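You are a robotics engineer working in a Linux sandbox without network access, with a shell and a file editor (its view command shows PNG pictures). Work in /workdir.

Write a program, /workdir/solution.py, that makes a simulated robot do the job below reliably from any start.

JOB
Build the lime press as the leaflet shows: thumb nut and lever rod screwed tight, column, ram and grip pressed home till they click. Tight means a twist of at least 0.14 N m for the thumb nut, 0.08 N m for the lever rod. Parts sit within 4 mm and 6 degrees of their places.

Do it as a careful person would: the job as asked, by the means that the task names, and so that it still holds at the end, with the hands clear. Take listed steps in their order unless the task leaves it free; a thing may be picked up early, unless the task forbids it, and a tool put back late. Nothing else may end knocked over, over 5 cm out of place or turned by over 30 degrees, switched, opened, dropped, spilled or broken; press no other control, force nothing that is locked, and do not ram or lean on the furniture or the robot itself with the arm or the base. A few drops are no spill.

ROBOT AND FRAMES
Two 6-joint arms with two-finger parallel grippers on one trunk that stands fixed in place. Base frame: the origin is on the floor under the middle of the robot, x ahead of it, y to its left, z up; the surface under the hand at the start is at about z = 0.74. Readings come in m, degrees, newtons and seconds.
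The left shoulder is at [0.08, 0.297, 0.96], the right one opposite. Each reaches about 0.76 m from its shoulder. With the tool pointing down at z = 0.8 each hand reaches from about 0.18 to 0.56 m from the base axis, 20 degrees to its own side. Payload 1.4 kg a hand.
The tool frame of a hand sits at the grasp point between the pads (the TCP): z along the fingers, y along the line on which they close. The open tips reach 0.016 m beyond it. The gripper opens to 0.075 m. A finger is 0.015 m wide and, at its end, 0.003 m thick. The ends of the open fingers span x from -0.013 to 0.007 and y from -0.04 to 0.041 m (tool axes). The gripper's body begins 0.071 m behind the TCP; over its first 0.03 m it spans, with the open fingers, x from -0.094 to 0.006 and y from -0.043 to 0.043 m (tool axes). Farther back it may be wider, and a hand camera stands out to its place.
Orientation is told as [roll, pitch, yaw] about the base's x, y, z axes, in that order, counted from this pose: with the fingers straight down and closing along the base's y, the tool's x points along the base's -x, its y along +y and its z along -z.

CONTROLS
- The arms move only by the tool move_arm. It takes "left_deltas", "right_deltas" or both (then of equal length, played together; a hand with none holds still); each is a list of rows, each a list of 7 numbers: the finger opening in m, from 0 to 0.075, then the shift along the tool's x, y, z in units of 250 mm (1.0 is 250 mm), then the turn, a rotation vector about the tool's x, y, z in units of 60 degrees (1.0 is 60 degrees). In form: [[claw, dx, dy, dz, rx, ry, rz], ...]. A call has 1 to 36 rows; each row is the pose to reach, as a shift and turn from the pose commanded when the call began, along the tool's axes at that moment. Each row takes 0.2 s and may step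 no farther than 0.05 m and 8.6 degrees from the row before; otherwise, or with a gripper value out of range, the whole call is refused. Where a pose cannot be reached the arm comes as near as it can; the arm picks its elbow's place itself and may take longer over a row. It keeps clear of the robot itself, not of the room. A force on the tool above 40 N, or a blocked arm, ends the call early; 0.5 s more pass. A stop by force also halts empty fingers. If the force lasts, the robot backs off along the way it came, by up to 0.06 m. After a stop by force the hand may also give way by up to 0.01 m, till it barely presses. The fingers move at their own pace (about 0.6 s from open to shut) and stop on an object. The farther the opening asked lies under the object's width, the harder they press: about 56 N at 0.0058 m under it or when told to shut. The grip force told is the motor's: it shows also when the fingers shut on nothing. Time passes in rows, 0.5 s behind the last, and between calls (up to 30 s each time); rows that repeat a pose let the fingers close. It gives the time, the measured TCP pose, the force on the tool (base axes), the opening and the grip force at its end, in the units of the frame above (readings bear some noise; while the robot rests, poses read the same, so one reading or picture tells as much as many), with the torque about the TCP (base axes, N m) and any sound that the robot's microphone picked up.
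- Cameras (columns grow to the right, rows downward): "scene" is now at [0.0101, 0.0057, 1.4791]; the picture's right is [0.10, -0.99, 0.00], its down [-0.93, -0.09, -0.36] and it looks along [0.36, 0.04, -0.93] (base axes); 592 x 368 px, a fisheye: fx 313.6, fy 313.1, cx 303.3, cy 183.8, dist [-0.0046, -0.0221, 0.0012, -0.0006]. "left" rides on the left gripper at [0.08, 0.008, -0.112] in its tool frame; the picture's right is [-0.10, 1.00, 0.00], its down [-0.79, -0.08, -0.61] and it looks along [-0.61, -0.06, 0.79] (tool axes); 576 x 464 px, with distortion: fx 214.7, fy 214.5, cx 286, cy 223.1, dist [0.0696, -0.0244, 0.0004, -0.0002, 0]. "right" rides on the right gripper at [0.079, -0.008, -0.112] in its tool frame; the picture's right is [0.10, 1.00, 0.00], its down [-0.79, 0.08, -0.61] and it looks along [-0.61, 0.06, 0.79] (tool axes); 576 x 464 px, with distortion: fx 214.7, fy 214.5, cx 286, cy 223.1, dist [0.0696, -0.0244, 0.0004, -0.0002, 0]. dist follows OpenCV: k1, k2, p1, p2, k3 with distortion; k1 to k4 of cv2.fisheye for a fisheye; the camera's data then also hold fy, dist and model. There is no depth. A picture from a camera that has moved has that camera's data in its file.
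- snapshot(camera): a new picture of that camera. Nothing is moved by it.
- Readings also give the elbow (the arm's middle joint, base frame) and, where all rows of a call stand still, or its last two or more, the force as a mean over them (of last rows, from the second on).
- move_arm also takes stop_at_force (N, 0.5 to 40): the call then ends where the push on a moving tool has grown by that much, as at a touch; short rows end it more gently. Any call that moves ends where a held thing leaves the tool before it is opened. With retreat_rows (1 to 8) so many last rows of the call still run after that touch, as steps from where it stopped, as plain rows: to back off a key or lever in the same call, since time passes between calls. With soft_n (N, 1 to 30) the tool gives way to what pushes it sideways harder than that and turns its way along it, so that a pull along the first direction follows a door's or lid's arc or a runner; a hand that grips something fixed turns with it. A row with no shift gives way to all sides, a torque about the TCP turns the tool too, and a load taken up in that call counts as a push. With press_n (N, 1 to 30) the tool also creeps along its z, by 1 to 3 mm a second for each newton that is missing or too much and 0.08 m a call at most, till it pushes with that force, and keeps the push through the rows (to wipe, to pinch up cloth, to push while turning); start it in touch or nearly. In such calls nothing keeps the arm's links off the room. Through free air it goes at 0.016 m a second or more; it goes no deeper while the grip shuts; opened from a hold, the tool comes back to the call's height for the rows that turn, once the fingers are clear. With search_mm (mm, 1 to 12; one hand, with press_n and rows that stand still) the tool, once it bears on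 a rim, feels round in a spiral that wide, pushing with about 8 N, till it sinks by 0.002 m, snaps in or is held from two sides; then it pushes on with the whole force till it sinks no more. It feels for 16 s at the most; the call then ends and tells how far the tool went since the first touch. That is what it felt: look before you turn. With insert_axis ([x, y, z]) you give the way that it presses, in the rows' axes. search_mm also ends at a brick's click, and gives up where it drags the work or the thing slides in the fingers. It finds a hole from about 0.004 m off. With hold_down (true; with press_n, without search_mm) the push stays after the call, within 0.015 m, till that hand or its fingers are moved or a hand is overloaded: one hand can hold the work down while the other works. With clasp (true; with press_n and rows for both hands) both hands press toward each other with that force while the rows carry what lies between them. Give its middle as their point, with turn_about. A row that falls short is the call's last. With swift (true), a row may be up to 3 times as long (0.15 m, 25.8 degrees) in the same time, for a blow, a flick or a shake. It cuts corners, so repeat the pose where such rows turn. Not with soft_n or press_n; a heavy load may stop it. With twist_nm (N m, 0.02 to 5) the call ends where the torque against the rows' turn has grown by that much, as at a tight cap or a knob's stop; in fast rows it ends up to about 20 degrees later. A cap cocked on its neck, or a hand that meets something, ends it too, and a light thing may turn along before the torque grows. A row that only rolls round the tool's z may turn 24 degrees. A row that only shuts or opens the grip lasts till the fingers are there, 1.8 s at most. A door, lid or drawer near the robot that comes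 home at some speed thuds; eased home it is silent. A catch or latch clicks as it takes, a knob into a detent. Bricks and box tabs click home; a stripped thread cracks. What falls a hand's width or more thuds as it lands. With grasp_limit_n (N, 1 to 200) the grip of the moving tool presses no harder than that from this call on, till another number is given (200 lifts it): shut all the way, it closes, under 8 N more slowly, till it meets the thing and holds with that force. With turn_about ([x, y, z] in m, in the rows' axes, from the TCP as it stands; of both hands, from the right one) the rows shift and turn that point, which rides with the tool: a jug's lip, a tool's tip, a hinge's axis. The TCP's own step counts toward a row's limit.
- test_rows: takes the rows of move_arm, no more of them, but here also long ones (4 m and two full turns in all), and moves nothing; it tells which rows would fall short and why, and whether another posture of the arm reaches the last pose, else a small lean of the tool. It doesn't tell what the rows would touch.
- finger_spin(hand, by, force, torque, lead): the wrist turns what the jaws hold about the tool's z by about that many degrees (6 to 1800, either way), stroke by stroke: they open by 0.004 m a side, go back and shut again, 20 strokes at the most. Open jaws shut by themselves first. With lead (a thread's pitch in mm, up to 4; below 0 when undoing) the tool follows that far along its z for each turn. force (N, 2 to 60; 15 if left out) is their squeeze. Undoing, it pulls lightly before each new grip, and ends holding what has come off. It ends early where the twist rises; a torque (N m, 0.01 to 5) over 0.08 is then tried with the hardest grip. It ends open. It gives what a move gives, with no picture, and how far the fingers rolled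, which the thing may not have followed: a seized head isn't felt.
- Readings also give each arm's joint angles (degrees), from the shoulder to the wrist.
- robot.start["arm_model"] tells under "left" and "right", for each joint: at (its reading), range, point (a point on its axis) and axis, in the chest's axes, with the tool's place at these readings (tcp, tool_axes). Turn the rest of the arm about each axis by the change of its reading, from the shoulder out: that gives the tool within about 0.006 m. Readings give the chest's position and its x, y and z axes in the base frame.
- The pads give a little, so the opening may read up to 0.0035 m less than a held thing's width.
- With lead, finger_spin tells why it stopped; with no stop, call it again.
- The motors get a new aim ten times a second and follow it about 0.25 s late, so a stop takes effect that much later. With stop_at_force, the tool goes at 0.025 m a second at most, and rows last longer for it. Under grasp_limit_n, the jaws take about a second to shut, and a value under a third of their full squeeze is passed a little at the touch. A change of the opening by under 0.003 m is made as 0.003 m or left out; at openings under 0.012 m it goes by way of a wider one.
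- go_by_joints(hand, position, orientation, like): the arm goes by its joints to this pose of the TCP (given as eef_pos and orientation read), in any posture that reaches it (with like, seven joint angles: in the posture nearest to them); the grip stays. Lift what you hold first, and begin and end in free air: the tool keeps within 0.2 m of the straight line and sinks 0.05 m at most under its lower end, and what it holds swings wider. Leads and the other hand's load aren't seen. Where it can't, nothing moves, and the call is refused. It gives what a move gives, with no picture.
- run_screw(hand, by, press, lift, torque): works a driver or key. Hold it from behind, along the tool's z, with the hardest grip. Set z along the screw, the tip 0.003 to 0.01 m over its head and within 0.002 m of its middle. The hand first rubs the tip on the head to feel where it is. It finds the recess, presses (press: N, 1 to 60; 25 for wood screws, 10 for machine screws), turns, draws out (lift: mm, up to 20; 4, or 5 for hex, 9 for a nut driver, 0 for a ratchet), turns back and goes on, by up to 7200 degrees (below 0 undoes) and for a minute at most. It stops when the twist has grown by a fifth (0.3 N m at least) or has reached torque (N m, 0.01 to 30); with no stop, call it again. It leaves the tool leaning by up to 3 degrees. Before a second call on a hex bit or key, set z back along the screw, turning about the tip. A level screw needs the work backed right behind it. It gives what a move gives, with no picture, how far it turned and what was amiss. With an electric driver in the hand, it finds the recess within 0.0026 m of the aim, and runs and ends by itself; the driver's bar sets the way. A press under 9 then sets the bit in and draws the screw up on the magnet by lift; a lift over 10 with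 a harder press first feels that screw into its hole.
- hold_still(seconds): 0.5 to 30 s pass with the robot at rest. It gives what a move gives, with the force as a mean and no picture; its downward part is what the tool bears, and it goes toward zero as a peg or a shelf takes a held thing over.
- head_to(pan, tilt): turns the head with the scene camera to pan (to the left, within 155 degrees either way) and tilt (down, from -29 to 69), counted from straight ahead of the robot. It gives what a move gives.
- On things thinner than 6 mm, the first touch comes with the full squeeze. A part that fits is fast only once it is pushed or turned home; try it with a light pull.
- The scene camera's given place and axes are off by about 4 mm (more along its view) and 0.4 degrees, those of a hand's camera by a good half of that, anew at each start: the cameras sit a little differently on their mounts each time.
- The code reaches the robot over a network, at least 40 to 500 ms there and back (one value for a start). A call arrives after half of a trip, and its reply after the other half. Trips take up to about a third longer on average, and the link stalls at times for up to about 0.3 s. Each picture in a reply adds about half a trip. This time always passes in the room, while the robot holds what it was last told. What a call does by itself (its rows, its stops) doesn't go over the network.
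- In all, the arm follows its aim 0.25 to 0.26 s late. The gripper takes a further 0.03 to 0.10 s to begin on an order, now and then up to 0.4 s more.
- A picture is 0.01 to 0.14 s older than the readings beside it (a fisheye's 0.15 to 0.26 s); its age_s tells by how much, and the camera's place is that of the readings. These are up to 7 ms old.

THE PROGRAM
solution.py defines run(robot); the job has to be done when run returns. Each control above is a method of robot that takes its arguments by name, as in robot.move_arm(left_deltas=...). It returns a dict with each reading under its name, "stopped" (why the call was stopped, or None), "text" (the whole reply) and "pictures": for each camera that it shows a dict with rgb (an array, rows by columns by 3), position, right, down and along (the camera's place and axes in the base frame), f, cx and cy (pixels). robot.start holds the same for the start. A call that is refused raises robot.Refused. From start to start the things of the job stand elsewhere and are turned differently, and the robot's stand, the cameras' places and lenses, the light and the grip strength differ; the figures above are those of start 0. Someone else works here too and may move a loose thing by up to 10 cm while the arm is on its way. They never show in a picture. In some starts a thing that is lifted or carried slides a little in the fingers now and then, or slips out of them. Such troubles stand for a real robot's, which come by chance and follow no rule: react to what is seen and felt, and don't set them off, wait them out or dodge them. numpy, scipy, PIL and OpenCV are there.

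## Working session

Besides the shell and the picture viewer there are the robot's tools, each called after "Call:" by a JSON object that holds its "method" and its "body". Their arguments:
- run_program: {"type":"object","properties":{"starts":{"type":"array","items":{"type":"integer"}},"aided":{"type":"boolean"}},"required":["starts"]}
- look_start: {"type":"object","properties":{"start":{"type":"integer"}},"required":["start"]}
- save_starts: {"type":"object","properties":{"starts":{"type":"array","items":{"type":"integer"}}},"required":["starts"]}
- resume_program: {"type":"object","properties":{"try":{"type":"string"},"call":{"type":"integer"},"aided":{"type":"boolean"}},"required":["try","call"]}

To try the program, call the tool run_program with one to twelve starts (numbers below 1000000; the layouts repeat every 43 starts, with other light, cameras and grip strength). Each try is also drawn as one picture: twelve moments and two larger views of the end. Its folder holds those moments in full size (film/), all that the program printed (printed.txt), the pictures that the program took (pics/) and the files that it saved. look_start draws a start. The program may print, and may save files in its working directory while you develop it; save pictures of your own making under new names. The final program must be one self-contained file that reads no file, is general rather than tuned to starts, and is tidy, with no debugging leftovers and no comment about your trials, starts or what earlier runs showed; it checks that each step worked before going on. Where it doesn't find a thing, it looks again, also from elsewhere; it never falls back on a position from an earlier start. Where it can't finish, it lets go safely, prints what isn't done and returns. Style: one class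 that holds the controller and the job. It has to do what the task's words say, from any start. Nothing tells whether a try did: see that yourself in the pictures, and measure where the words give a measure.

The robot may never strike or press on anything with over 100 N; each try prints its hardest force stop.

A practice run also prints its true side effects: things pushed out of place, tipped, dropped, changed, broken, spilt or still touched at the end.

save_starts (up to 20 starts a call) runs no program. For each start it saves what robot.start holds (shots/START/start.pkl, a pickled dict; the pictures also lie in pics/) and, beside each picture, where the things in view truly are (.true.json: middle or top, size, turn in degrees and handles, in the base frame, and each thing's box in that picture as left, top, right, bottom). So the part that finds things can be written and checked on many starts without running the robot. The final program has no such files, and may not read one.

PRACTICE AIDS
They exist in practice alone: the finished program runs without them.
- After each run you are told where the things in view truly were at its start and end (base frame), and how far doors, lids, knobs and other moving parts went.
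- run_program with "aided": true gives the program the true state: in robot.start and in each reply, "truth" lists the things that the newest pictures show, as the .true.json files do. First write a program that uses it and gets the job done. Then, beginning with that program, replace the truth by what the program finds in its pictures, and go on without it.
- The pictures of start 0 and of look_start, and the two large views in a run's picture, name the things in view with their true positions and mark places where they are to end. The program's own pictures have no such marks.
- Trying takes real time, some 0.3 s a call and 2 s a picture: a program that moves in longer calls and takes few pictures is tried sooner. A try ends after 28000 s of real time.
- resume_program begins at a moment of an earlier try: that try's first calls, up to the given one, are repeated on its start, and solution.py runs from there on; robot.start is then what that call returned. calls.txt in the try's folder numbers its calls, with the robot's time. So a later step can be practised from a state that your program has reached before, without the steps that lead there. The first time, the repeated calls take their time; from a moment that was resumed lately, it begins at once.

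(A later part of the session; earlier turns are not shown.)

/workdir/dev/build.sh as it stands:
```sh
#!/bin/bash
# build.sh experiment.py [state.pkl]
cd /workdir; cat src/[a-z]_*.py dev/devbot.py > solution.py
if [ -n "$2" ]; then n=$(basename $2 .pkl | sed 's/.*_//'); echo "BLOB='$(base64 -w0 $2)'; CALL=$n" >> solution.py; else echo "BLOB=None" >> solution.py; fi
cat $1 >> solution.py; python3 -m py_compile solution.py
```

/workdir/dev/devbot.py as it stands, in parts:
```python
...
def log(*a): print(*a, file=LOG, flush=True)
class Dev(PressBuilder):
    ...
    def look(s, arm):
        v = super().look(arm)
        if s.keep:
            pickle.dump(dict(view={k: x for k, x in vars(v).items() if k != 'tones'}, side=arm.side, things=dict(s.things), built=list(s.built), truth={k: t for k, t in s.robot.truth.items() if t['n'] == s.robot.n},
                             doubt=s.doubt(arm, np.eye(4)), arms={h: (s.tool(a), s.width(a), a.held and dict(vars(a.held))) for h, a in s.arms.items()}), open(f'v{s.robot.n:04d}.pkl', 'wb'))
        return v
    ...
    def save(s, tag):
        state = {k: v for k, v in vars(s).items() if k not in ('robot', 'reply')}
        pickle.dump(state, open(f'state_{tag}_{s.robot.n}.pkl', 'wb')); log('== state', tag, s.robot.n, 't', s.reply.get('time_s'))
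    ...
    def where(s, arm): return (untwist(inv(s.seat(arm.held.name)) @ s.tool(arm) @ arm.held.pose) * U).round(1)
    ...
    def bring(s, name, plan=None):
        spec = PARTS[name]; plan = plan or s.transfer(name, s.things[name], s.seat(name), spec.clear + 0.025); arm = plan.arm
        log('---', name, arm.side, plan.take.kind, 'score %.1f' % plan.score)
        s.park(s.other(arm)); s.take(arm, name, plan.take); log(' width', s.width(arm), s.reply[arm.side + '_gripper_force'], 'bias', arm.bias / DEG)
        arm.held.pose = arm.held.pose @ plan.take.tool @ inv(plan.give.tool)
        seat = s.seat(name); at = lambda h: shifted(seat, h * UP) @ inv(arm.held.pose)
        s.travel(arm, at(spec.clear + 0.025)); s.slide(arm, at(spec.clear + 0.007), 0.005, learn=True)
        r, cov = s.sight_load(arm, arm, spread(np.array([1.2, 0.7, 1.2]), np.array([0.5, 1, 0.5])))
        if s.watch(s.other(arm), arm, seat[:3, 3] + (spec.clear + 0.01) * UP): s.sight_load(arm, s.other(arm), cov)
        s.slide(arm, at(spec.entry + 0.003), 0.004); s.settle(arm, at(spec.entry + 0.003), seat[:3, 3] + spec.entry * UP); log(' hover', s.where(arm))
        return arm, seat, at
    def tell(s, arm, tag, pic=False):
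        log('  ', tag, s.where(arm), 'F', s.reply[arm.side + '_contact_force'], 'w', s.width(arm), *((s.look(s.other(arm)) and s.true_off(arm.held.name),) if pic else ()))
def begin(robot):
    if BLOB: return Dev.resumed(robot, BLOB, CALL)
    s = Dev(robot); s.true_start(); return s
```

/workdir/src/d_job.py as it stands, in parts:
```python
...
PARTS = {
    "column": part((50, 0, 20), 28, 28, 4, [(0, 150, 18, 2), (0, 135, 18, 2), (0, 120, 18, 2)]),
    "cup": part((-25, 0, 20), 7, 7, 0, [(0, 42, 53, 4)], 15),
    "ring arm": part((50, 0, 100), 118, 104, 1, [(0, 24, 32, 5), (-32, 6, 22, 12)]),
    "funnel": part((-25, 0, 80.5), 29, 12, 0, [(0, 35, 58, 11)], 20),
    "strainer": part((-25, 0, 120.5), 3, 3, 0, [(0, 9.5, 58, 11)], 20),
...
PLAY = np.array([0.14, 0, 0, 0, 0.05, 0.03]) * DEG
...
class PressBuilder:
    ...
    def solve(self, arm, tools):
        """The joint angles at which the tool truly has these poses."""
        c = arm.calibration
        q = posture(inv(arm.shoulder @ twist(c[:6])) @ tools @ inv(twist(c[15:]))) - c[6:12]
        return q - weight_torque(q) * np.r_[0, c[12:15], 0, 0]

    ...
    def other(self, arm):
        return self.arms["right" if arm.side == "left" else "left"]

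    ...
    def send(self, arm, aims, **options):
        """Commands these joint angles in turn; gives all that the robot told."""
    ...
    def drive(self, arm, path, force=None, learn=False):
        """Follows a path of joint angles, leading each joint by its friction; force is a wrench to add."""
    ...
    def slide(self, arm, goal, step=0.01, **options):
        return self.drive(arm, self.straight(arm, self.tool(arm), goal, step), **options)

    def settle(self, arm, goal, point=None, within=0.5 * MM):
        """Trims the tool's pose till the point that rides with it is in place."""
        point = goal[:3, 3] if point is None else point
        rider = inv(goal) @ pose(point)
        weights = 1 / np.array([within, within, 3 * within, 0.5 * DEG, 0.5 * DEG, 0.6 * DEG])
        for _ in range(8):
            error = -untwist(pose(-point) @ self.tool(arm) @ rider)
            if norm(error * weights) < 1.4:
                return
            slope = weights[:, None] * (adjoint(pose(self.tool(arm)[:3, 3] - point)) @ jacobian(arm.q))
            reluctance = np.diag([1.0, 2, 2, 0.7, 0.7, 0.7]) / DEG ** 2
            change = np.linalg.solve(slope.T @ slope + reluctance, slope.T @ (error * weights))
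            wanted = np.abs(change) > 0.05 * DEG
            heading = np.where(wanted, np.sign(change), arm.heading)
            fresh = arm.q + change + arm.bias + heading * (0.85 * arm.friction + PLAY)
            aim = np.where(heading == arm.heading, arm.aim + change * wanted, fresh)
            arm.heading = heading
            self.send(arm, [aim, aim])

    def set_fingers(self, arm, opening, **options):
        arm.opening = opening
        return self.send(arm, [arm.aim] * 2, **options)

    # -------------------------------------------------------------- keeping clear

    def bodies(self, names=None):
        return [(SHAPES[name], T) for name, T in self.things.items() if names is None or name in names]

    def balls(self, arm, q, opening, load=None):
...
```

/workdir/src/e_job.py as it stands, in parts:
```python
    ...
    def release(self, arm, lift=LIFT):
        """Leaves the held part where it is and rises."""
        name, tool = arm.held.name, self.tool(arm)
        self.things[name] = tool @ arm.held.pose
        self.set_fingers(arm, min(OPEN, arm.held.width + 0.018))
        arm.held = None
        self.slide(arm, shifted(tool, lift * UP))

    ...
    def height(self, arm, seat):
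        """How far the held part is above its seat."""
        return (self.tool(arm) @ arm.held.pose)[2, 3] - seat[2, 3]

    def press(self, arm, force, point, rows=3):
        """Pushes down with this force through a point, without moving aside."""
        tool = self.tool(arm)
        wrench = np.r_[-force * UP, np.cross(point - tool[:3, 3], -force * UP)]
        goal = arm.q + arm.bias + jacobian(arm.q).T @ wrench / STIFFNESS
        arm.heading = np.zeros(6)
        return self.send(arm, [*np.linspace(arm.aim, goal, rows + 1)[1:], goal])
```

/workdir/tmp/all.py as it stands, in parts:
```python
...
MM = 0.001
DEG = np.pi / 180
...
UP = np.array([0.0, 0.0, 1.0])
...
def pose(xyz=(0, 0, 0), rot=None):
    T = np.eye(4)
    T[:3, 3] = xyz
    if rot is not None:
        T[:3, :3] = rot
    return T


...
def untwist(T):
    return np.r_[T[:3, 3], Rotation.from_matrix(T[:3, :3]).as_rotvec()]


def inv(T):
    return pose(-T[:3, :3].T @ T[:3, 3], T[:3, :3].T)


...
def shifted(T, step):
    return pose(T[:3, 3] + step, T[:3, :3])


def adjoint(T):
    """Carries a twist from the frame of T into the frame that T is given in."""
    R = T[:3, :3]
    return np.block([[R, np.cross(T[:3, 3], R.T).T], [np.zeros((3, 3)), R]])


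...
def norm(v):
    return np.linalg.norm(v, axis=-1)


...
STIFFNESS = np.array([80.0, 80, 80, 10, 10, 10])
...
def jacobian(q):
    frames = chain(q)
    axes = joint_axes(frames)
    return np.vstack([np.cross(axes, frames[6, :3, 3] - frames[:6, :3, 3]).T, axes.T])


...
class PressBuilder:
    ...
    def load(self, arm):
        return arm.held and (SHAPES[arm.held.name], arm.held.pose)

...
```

Call:
{"method": "resume_program", "body": {"try": "runs/011_start0", "call": 75, "aided": true}}

```text
start 0: the program ran to its end; ended at 404 s after 120 calls; force stops 0; side effects: none; picture: runs/012_start0/film.png
truly, at the start (base frame, m): juice cup middle [0.267, 0.058, 0.767], turned -174.0 degrees; ring arm middle [0.465, 0.171, 0.757], turned 47.0 degrees; funnel middle [0.46, -0.33, 0.784], turned -94.0 degrees; strainer cone middle [0.299, 0.305, 0.752], turned 76.0 degrees; pressing dome middle [0.222, -0.294, 0.76], turned 103.0 degrees; spacer sleeve middle [0.22, 0.182, 0.759], turned 22.0 degrees; gear head middle [0.452, 0.318, 0.756], turned -138.0 degrees; square column middle [0.464, -0.264, 0.853], turned -94.0 degrees; thumb nut middle [0.434, -0.185, 0.749], turned -33.0 degrees; ram middle [0.456, -0.384, 0.797], turned -94.0 degrees; lever rod middle [0.453, -0.424, 0.803], turned -94.0 degrees; lever grip middle [0.305, -0.304, 0.752], turned -88.0 degrees; parts holder middle [0.459, -0.336, 0.767], turned -94.0 degrees; crank middle [0.449, 0.518, 0.762], turned -82.0 degrees; leaflet middle [0.681, 0.079, 0.873], turned -86.0 degrees; steel comb middle [0.549, 0.503, 0.781], turned -90.0 degrees
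truly, at the end (base frame, m): juice cup middle [0.267, 0.058, 0.767], turned -174.0 degrees; funnel middle [0.458, -0.33, 0.784], turned -93.0 degrees; strainer cone middle [0.299, 0.305, 0.752], turned 76.0 degrees; pressing dome middle [0.222, -0.294, 0.76], turned 103.0 degrees; spacer sleeve middle [0.22, 0.182, 0.759], turned 22.0 degrees; square column middle [0.445, -0.07, 0.859], turned -90.0 degrees; thumb nut middle [0.434, -0.185, 0.749], turned -33.0 degrees; ram middle [0.455, -0.384, 0.797], turned -93.0 degrees; lever rod middle [0.453, -0.424, 0.803], turned -93.0 degrees; lever grip middle [0.305, -0.304, 0.752], turned -88.0 degrees; press base middle [0.395, -0.07, 0.764], turned -90.0 degrees; leaflet middle [0.681, 0.079, 0.873], turned -86.0 degrees; parts holder middle [0.457, -0.336, 0.767], turned -93.0 degrees
```

```bash
cd /workdir; sort -s -k1,1 runs/012*/log.txt; cat > dev/t6.py <<'E'
from core import *
tr=pickle.load(open(sys.argv[1],'rb'))
for j in range(6):
    rows=[]
    for q0,a0,A,q1 in tr:
        rows.append(np.degrees([q1[j]-q0[j],A[-1][j]-q1[j],A[-1][j]-a0[j],len(A)*DEG,A[-1][j]-q0[j]]))
    R=np.array(rows); small=(R[:,3]<=5); out=[]
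    for sg in(1,-1):
        for lo,hi in((0.05,0.2),(0.2,0.5),(0.5,3)):
            m=(R[:,0]*sg>lo)&(R[:,0]*sg<=hi)&(small|(lo>0.4)); out.append('%5.2f+-%.2f(%2d)'%(R[m,1].mean(),R[m,1].std(),m.sum()) if m.any() else ' '*15)
    m=(np.abs(R[:,0])<0.05)&small
    print(j,*out,'stuck e range',np.percentile(R[m,1],[0,10,90,100]).round(2) if m.any() else '')
E
python3 dev/t6.py runs/012_start0/trace.pkl
```

```text
0 9 [ 0.4 -1.9  0.9] [0.2 0.  0.3] => [ 0.2  0.4 -1.8]
0 10 [-0.7  1.1 -1.4] [-0.   0.6 -1.2] => [-0.1 -0.5  1. ]
0 10 [ 1.3 -0.2  0.7] [ 1.1 -0.3  1.8] => [ 0.  -0.7  1.9]
0 5 [-1.9  0.  -0.6] [0.1 0.2 0.1] => [ 0.8 -1.9 -0.1]
0 3 [0.5 0.2 1.6] [0.3 0.1 0.5] => [0.3 0.  0.4]
0 4 [-0.7 -0.4  1. ] [ 0.1  0.6 -0.9] => [ 0.9 -0.9  0.6]
1 5 [-1.2  0.5  0. ] [0.2 0.2 0.5] => [ 1.2 -2.4  1.7]
1 2 [ 0.5  0.3 -0.4] [ 0.5  0.3 -0.4] => [-0.8 -0.7 -0.8]
1 5 [1.  0.7 0.9] [-0.1 -0.2 -0.6] => [-0.4 -0.9  0.5]
1 8 [ 0.2 -0.8  0. ] [-0.4  0.2  0.1] => [ 1.2 -0.7  0.1]
1 9 [-0.9  0.3  0. ] [-0.5  0.  -0.5] => [1.9 0.6 0.3]
1 2 [ 0.4  0.5 -0.1] [ 0.4  0.5 -0.1] => [-0.2 -0.5  0.3]
2 5 [ 0.5 -0.4  0.6] [ 0.   0.2 -1.4] [-0.7 -0.9  0.8] [1.5 0.2 3.3] [-1.7 -0.2 -3.6] => [-1.7 -0.2 -3.6]
2 5 [ 0.  -1.   0.9] [-0.3  1.  -1.8] [0.1 1.5 0.4] [-0.9 -2.2  0.5] [0.3 0.8 0.1] => [0.3 0.8 0.1]
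2 5 [-0.3 -0.2  0.1] [0.8 1.4 0.1] [-0.7 -1.1 -0.2] [-0.7 -0.2  0.7] [-0.2 -0.3 -1.5] => [-0.2 -0.3 -1.5]
2 5 [-0.4 -0.2 -0.6] [0.7 0.7 0.7] [ 0.1 -0.4  1.8] [ 0.5 -0.3 -1.3] [0.4 0.2 0.4] => [0.4 0.2 0.4]
2 5 [ 0.3 -0.1 -0.2] [-0.   0.4 -2.7] [ 0.5 -0.5  0.4] [ 0.3 -0.1  2.5] [-0.3 -0.  -0.2] => [-0.3 -0.  -0.2]
2 5 [-0.7  0.1  0.4] [-0.2 -0.6  0.2] [-0.5  0.6 -1.5] [-0.3 -0.4 -0.3] [ 0.2 -0.4  0.2] => [ 0.2 -0.4  0.2]
0  0.15+-0.16(14)  0.27+-0.07(13)  0.20+-0.08( 8) -0.21+-0.09(18) -0.24+-0.07(16) -0.22+-0.08( 8) stuck e range [-0.46 -0.34  0.26  0.32]
1  0.50+-0.43(23)  0.63+-0.11(21)  0.70+-0.12(18) -0.57+-0.35(20) -0.65+-0.12( 4) -0.72+-0.05( 3) stuck e range [-1.03 -0.78  0.72  0.81]
2  0.19+-0.44(20)  0.35+-0.27(21)  0.50+-0.23(17) -0.47+-0.48(10) -0.42+-0.14( 5) -0.42+-0.30( 2) stuck e range [-0.98 -0.58  0.38  0.61]
3  0.36+-0.18( 9)  0.32+-0.20( 5)  0.11+-0.09( 3) -0.45+-0.33(13) -0.46+-0.21(16) -0.55+-0.30(26) stuck e range [-0.79 -0.75  0.16  0.46]
4  0.17+-0.30(13)  0.23+-0.16(15)  0.23+-0.14(11) -0.39+-0.08(14) -0.47+-0.09(14) -0.41+-0.19(11) stuck e range [-0.73 -0.61  0.29  0.34]
5  0.14+-0.23(10)  0.17+-0.09(15)  0.21+-0.16( 6) -0.21+-0.14(16) -0.20+-0.14(19) -0.19+-0.15( 4) stuck e range [-0.38 -0.28  0.17  0.32]
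```

```bash
cd /workdir; python3 - <<'E'
p='/workdir/src/d_job.py'; s=open(p).read()
a=s.index('    def settle('); b=s.index('    def set_fingers')
s=s[:a]+'''    def settle(self, arm, goal, point=None, within=0.5 * MM):
        """Trims the tool's pose till a point that rides with it is on the arc that the shoulder dips along."""
        point = goal[:3, 3] if point is None else point
        rider = inv(goal) @ pose(point)
        for _ in range(9):
            error = -untwist(pose(-point) @ self.tool(arm) @ rider)
            slope = adjoint(pose(self.tool(arm)[:3, 3] - point)) @ jacobian(arm.q)
            weights = np.diag(1 / np.array([within, within, 1.6 * MM, 0.7 * DEG, 0.7 * DEG, 0.8 * DEG]))
            weights[:2, 2] = -slope[:2, 1] / slope[2, 1] / within
            error, slope = weights @ error, weights @ slope
            if max(norm(error[:2]), np.abs(error[2:]).max()) < 1:
                break
            reluctance = np.diag([12.0, 6, 12, 1, 1, 2]) / DEG ** 2
            change = np.linalg.solve(slope.T @ slope + reluctance, slope.T @ error)
            wanted = np.abs(change) > np.array([0.12, 0.12, 0.12, 0.03, 0.03, 0.15]) * DEG
            change[wanted] = np.linalg.solve((slope.T @ slope + reluctance)[np.ix_(wanted, wanted)],
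                                             (slope.T @ error)[wanted])
            heading = np.where(wanted, np.sign(change), arm.heading)
            aim = arm.aim + wanted * change + (heading - arm.heading) * (0.7 * arm.friction + PLAY)
            arm.heading = heading
            self.send(arm, [aim])
        arm.bias = arm.aim - arm.q - arm.heading * (arm.friction + PLAY)

    def dipped(self, q, depth):
        """The posture in which the shoulder alone has lowered the tool by depth."""
        return q - np.eye(6)[1] * depth / jacobian(q)[2, 1]

'''+s[b:]
open(p,'w').write(s)
p='/workdir/src/e_job.py'; s=open(p).read()
a=s.index('    def press(')
s=s[:a]+'''    def push(self, arm, force, point):
        """What to add to the joints' aims for a downward force through a point."""
        wrench = np.r_[-force * UP, np.cross(point - self.tool(arm)[:3, 3], -force * UP)]
        return jacobian(arm.q).T @ wrench / STIFFNESS

    def press(self, arm, force, point, rows=3):
        """Pushes down with this force through a point, without moving aside."""
        goal = arm.q + arm.bias + self.push(arm, force, point)
        arm.heading = np.zeros(6)
        return self.send(arm, [*np.linspace(arm.aim, goal, rows + 1)[1:], goal])

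    def probe(self, arm, mouth):
        """Sets the held part down into its mate's mouth (a pose of the part); gives how deep it went."""
        entering = self.solve(arm, mouth @ inv(arm.held.pose))
        hover = self.tool(arm, self.dipped(entering, -3 * MM))
        self.slide(arm, hover, 0.004)
        self.settle(arm, hover, (hover @ arm.held.pose)[:3, 3], 0.35 * MM)
        goal = self.dipped(arm.q, self.height(arm, mouth) + 3.5 * MM)
        self.drive(arm, np.linspace(arm.q, goal, 5)[1:])
        return -self.height(arm, mouth)

    def stir(self, arm, mouth, radius, force):
        """Circles with a light push, so that a part that stands on a rim finds the opening."""
        tool = shifted(mouth @ inv(arm.held.pose), -min(0, self.height(arm, mouth)) * -UP)
        turn = np.linspace(0, 1, 20)
        reach = radius * np.minimum(1, 2.5 * np.minimum(turn, 1.2 - turn)) * (turn < 1)
        path = self.solve(arm, np.array([shifted(tool, r * np.array([np.cos(a), np.sin(a), 0]))
                                         for r, a in zip(reach, 4 * np.pi * turn)]))
        self.send(arm, path + arm.bias + self.push(arm, force, mouth[:3, 3]))
        return -self.height(arm, mouth)
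'''
open(p,'w').write(s)
p='/workdir/dev/devbot.py'; s=open(p).read()
s=s.replace("        s.slide(arm, at(spec.entry + 0.003), 0.004); s.settle(arm, at(spec.entry + 0.003), seat[:3, 3] + spec.entry * UP); log(' hover', s.where(arm))\n","")
s=s.replace("def begin(robot):","""    def trials(s, arm, offsets, radius=0.005, force=3):
        name = arm.held.name; mouth = shifted(s.seat(name), PARTS[name].entry * UP); bias = arm.bias.copy()
        for k, o in enumerate(offsets):
            m = shifted(mouth, np.r_[o, 0] * MM); n = s.robot.n; d = s.probe(arm, m); out = ['off', o, 'calls', s.robot.n - n, 'probe %.1f' % (d * 1e3), s.where(arm)[:2]]
            s.press(arm, force, m[:3, 3], 2); d = -s.height(arm, m); out += ['press %.1f' % (d * 1e3), s.where(arm)[:2]]
            if d < 0.003: d = s.stir(arm, m, radius, force); out += ['stir %.1f' % (d * 1e3), s.where(arm)]
            log(*out)
            if k < len(offsets) - 1: arm.bias = bias.copy(); s.slide(arm, shifted(s.tool(arm), (d + 0.008) * UP), 0.005)
def begin(robot):""")
open(p,'w').write(s)
E
cat > dev/x2.py <<'E'
def run(robot):
    s = begin(robot)
    arm, seat, at = s.bring('cup'); s.save('cuphover')
    s.trials(arm, [(0, 0), (0.8, 0), (0, 0.8), (-1.5, 0), (0, -1.5), (2.5, 0), (0, 2.5), (0, 0)])
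    s.tell(arm, 'down', True)
    s.press(arm, 0, seat[:3, 3]); s.release(arm); s.things['cup'] = seat; s.built.append('cup'); s.look(s.other(arm)); log(s.robot.truth['cup']); s.save('cup')
E
dev/build.sh dev/x2.py runs/011_start0/state_column_75.pkl
```

```text
(no output)
```

Call:
{"method": "resume_program", "body": {"try": "runs/011_start0", "call": 75, "aided": true}}

```text
start 0: the program ran to its end; ended at 386 s after 112 calls; force stops 0; side effects: none; picture: runs/013_start0/film.png
truly, at the start (base frame, m): juice cup middle [0.267, 0.058, 0.767], turned -174.0 degrees; ring arm middle [0.465, 0.171, 0.757], turned 47.0 degrees; funnel middle [0.46, -0.33, 0.784], turned -94.0 degrees; strainer cone middle [0.299, 0.305, 0.752], turned 76.0 degrees; pressing dome middle [0.222, -0.294, 0.76], turned 103.0 degrees; spacer sleeve middle [0.22, 0.182, 0.759], turned 22.0 degrees; gear head middle [0.452, 0.318, 0.756], turned -138.0 degrees; square column middle [0.464, -0.264, 0.853], turned -94.0 degrees; thumb nut middle [0.434, -0.185, 0.749], turned -33.0 degrees; ram middle [0.456, -0.384, 0.797], turned -94.0 degrees; lever rod middle [0.453, -0.424, 0.803], turned -94.0 degrees; lever grip middle [0.305, -0.304, 0.752], turned -88.0 degrees; parts holder middle [0.459, -0.336, 0.767], turned -94.0 degrees; crank middle [0.449, 0.518, 0.762], turned -82.0 degrees; leaflet middle [0.681, 0.079, 0.873], turned -86.0 degrees; steel comb middle [0.549, 0.503, 0.781], turned -90.0 degrees
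truly, at the end (base frame, m): juice cup middle [0.37, -0.07, 0.787], turned -90.0 degrees; ring arm middle [0.465, 0.171, 0.757], turned 47.0 degrees; funnel middle [0.458, -0.33, 0.784], turned -93.0 degrees; strainer cone middle [0.299, 0.305, 0.752], turned 76.0 degrees; pressing dome middle [0.222, -0.294, 0.76], turned 103.0 degrees; spacer sleeve middle [0.22, 0.182, 0.759], turned 22.0 degrees; gear head middle [0.452, 0.318, 0.756], turned -138.0 degrees; square column middle [0.445, -0.07, 0.859], turned -90.0 degrees; thumb nut middle [0.434, -0.185, 0.749], turned -33.0 degrees; ram middle [0.455, -0.384, 0.797], turned -93.0 degrees; lever rod middle [0.453, -0.424, 0.803], turned -93.0 degrees; press base middle [0.395, -0.07, 0.764], turned -90.0 degrees; parts holder middle [0.457, -0.336, 0.767], turned -93.0 degrees; leaflet middle [0.681, 0.079, 0.873], turned -86.0 degrees
```

```bash
cd /workdir; cat runs/013*/log.txt
```

```text
--- cup left (0, 35, 0) score 5.6
 part 77 cup True [ 1.8 -0.4  0.1 -0.   0.  -0. ]
 width 0.0521 16.3 bias [ 0.08 -0.08 -0.16 -0.3   0.24 -0.01]
 press 84 left share 0.60 408 [-0.25  0.91 -0.55  0.03 -0.01  0.  ]
 load 84 left share 0.65 113 moved(tool) [ 0.1 -0.9 -0.6 -0.1  1.1  0.1] sd [0.2 0.2 0.3 0.4 0.2 0.4] est [-2.8 -0.8 13.7  0.1  1.6 -0.2] true (array([-3., -1., 13.,  0.]), 1)
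 press 86 right share 0.62 270 [ 0.39  0.21  0.57  0.08 -0.03 -0.04]
 load 86 right share 0.50 104 moved(tool) [ 0.1 -0.   0.  -0.  -0.1  0. ] sd [0.2 0.2 0.2 0.4 0.2 0.4] est [-2.9 -0.7 13.9  0.2  1.5 -0.2] true (array([-3., -1., 13.,  0.]), 1)
== state cuphover 86 t 231.3
off (0, 0) calls 7 probe 0.3 [0.2 0. ] press 1.8 [-0.7  1.1] stir 5.4 [-0.9 -0.7  1.6 -0.1  0.2  0. ]
off (0.8, 0) calls 11 probe -1.1 [ 2.3 -1.8] press 0.3 [ 0.3 -1.4] stir 3.5 [-1.2  0.2  3.5  0.2  0.8 -0.1]
off (0, 0.8) calls 9 probe 0.2 [-1.6  2.4] press 0.4 [-1.7  2.5] stir 4.1 [-1.5  0.4  2.9  0.2  0.6  0.5]
off (-1.5, 0) calls 7 probe 1.1 [-1.2  0.2] press 1.6 [-1.6  0.8] stir 4.1 [-2.2  0.1  2.9  0.2  0.3  0.4]
off (0, -1.5) calls 9 probe 0.3 [-1.6 -1.2] press 0.7 [-2.6 -0.2] stir 2.6 [-1.4  0.3  4.4  0.2  0.5  0.2]
off (2.5, 0) calls 9 probe 0.9 [3.1 0.2] press 0.8 [2.9 0.5] stir 0.8 [1.1 2.3 6.2 0.7 0.6 0.1]
off (0, 2.5) calls 11 probe -0.9 [ 0.7 -0.4] press -0.0 [-0.4  1.2] stir 1.5 [-1.   1.9  5.5 -0.   0.5  0. ]
off (0, 0) calls 11 probe -0.0 [-0.2 -0.3] press 3.4 [-2.4  0.8]
   down [-2.4  0.8  3.6  0.5  0.6 -0.3] F [0.8, -1.0, 0.7] w 0.0521 (array([-2.,  1.,  2.,  0.]), 3)
{'name': 'juice cup', 'centre': [0.37, -0.07, 0.787], 'size': [0.054, 0.054, 0.054], 'yaw': -90.0, 'tilt': 0, 'foot_top_z': [0.76, 0.814], 'n': 187}
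== state cup 187 t 385.0
```

```bash
cd /workdir && ls && ls dev src runs && wc -l src/*.py dev/*.py
```

```text
__pycache__
dev
pics
runs
shots
solution.py
src
start0
tmp
dev:
build.sh
core.py
devbot.py
e1.py
e2.py
e3.py
e4.py
e5.py
e6.py
e7.py
geo.py
k1.py
k2.py
k3.py
k4.py
k5.py
k6.py
k7.py
kin.py
lib0.py
m_base.py
m_base2.py
m_hold.py
m_parts.py
metro.py
p1.py
t1.py
t2.py
t3.py
t4.py
t5.py
t6.py
v1.py
v2.py
v3.py
v4.py
viz.py
x1.py
x2.py
x3.py

runs:
002_start0
003_start0
004_start0
005_start0
005_start1
005_start19
006_start0
007_start0
008_start0
009_start0
010_start0
011_start0
012_start0
013_start0

src:
a_geo.py
b_shapes.py
c_vision.py
d_job.py
e_job.py
   168 src/a_geo.py
   226 src/b_shapes.py
   188 src/c_vision.py
   385 src/d_job.py
   165 src/e_job.py
    28 dev/core.py
   102 dev/devbot.py
    15 dev/e1.py
    44 dev/e2.py
    25 dev/e3.py
    30 dev/e4.py
    16 dev/e5.py
    21 dev/e6.py
    25 dev/e7.py
   110 dev/geo.py
    33 dev/k1.py
    20 dev/k2.py
    12 dev/k3.py
     8 dev/k4.py
    23 dev/k5.py
    26 dev/k6.py
    28 dev/k7.py
    28 dev/kin.py
    44 dev/lib0.py
    17 dev/m_base.py
     8 dev/m_base2.py
    33 dev/m_hold.py
    28 dev/m_parts.py
    76 dev/metro.py
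    21 dev/p1.py
     9 dev/t1.py
    27 dev/t2.py
    20 dev/t3.py
    10 dev/t4.py
     4 dev/t5.py
    12 dev/t6.py
     9 dev/v1.py
     7 dev/v2.py
    36 dev/v3.py
    20 dev/v4.py
    38 dev/viz.py
    18 dev/x1.py
     6 dev/x2.py
    22 dev/x3.py
  2191 total
```

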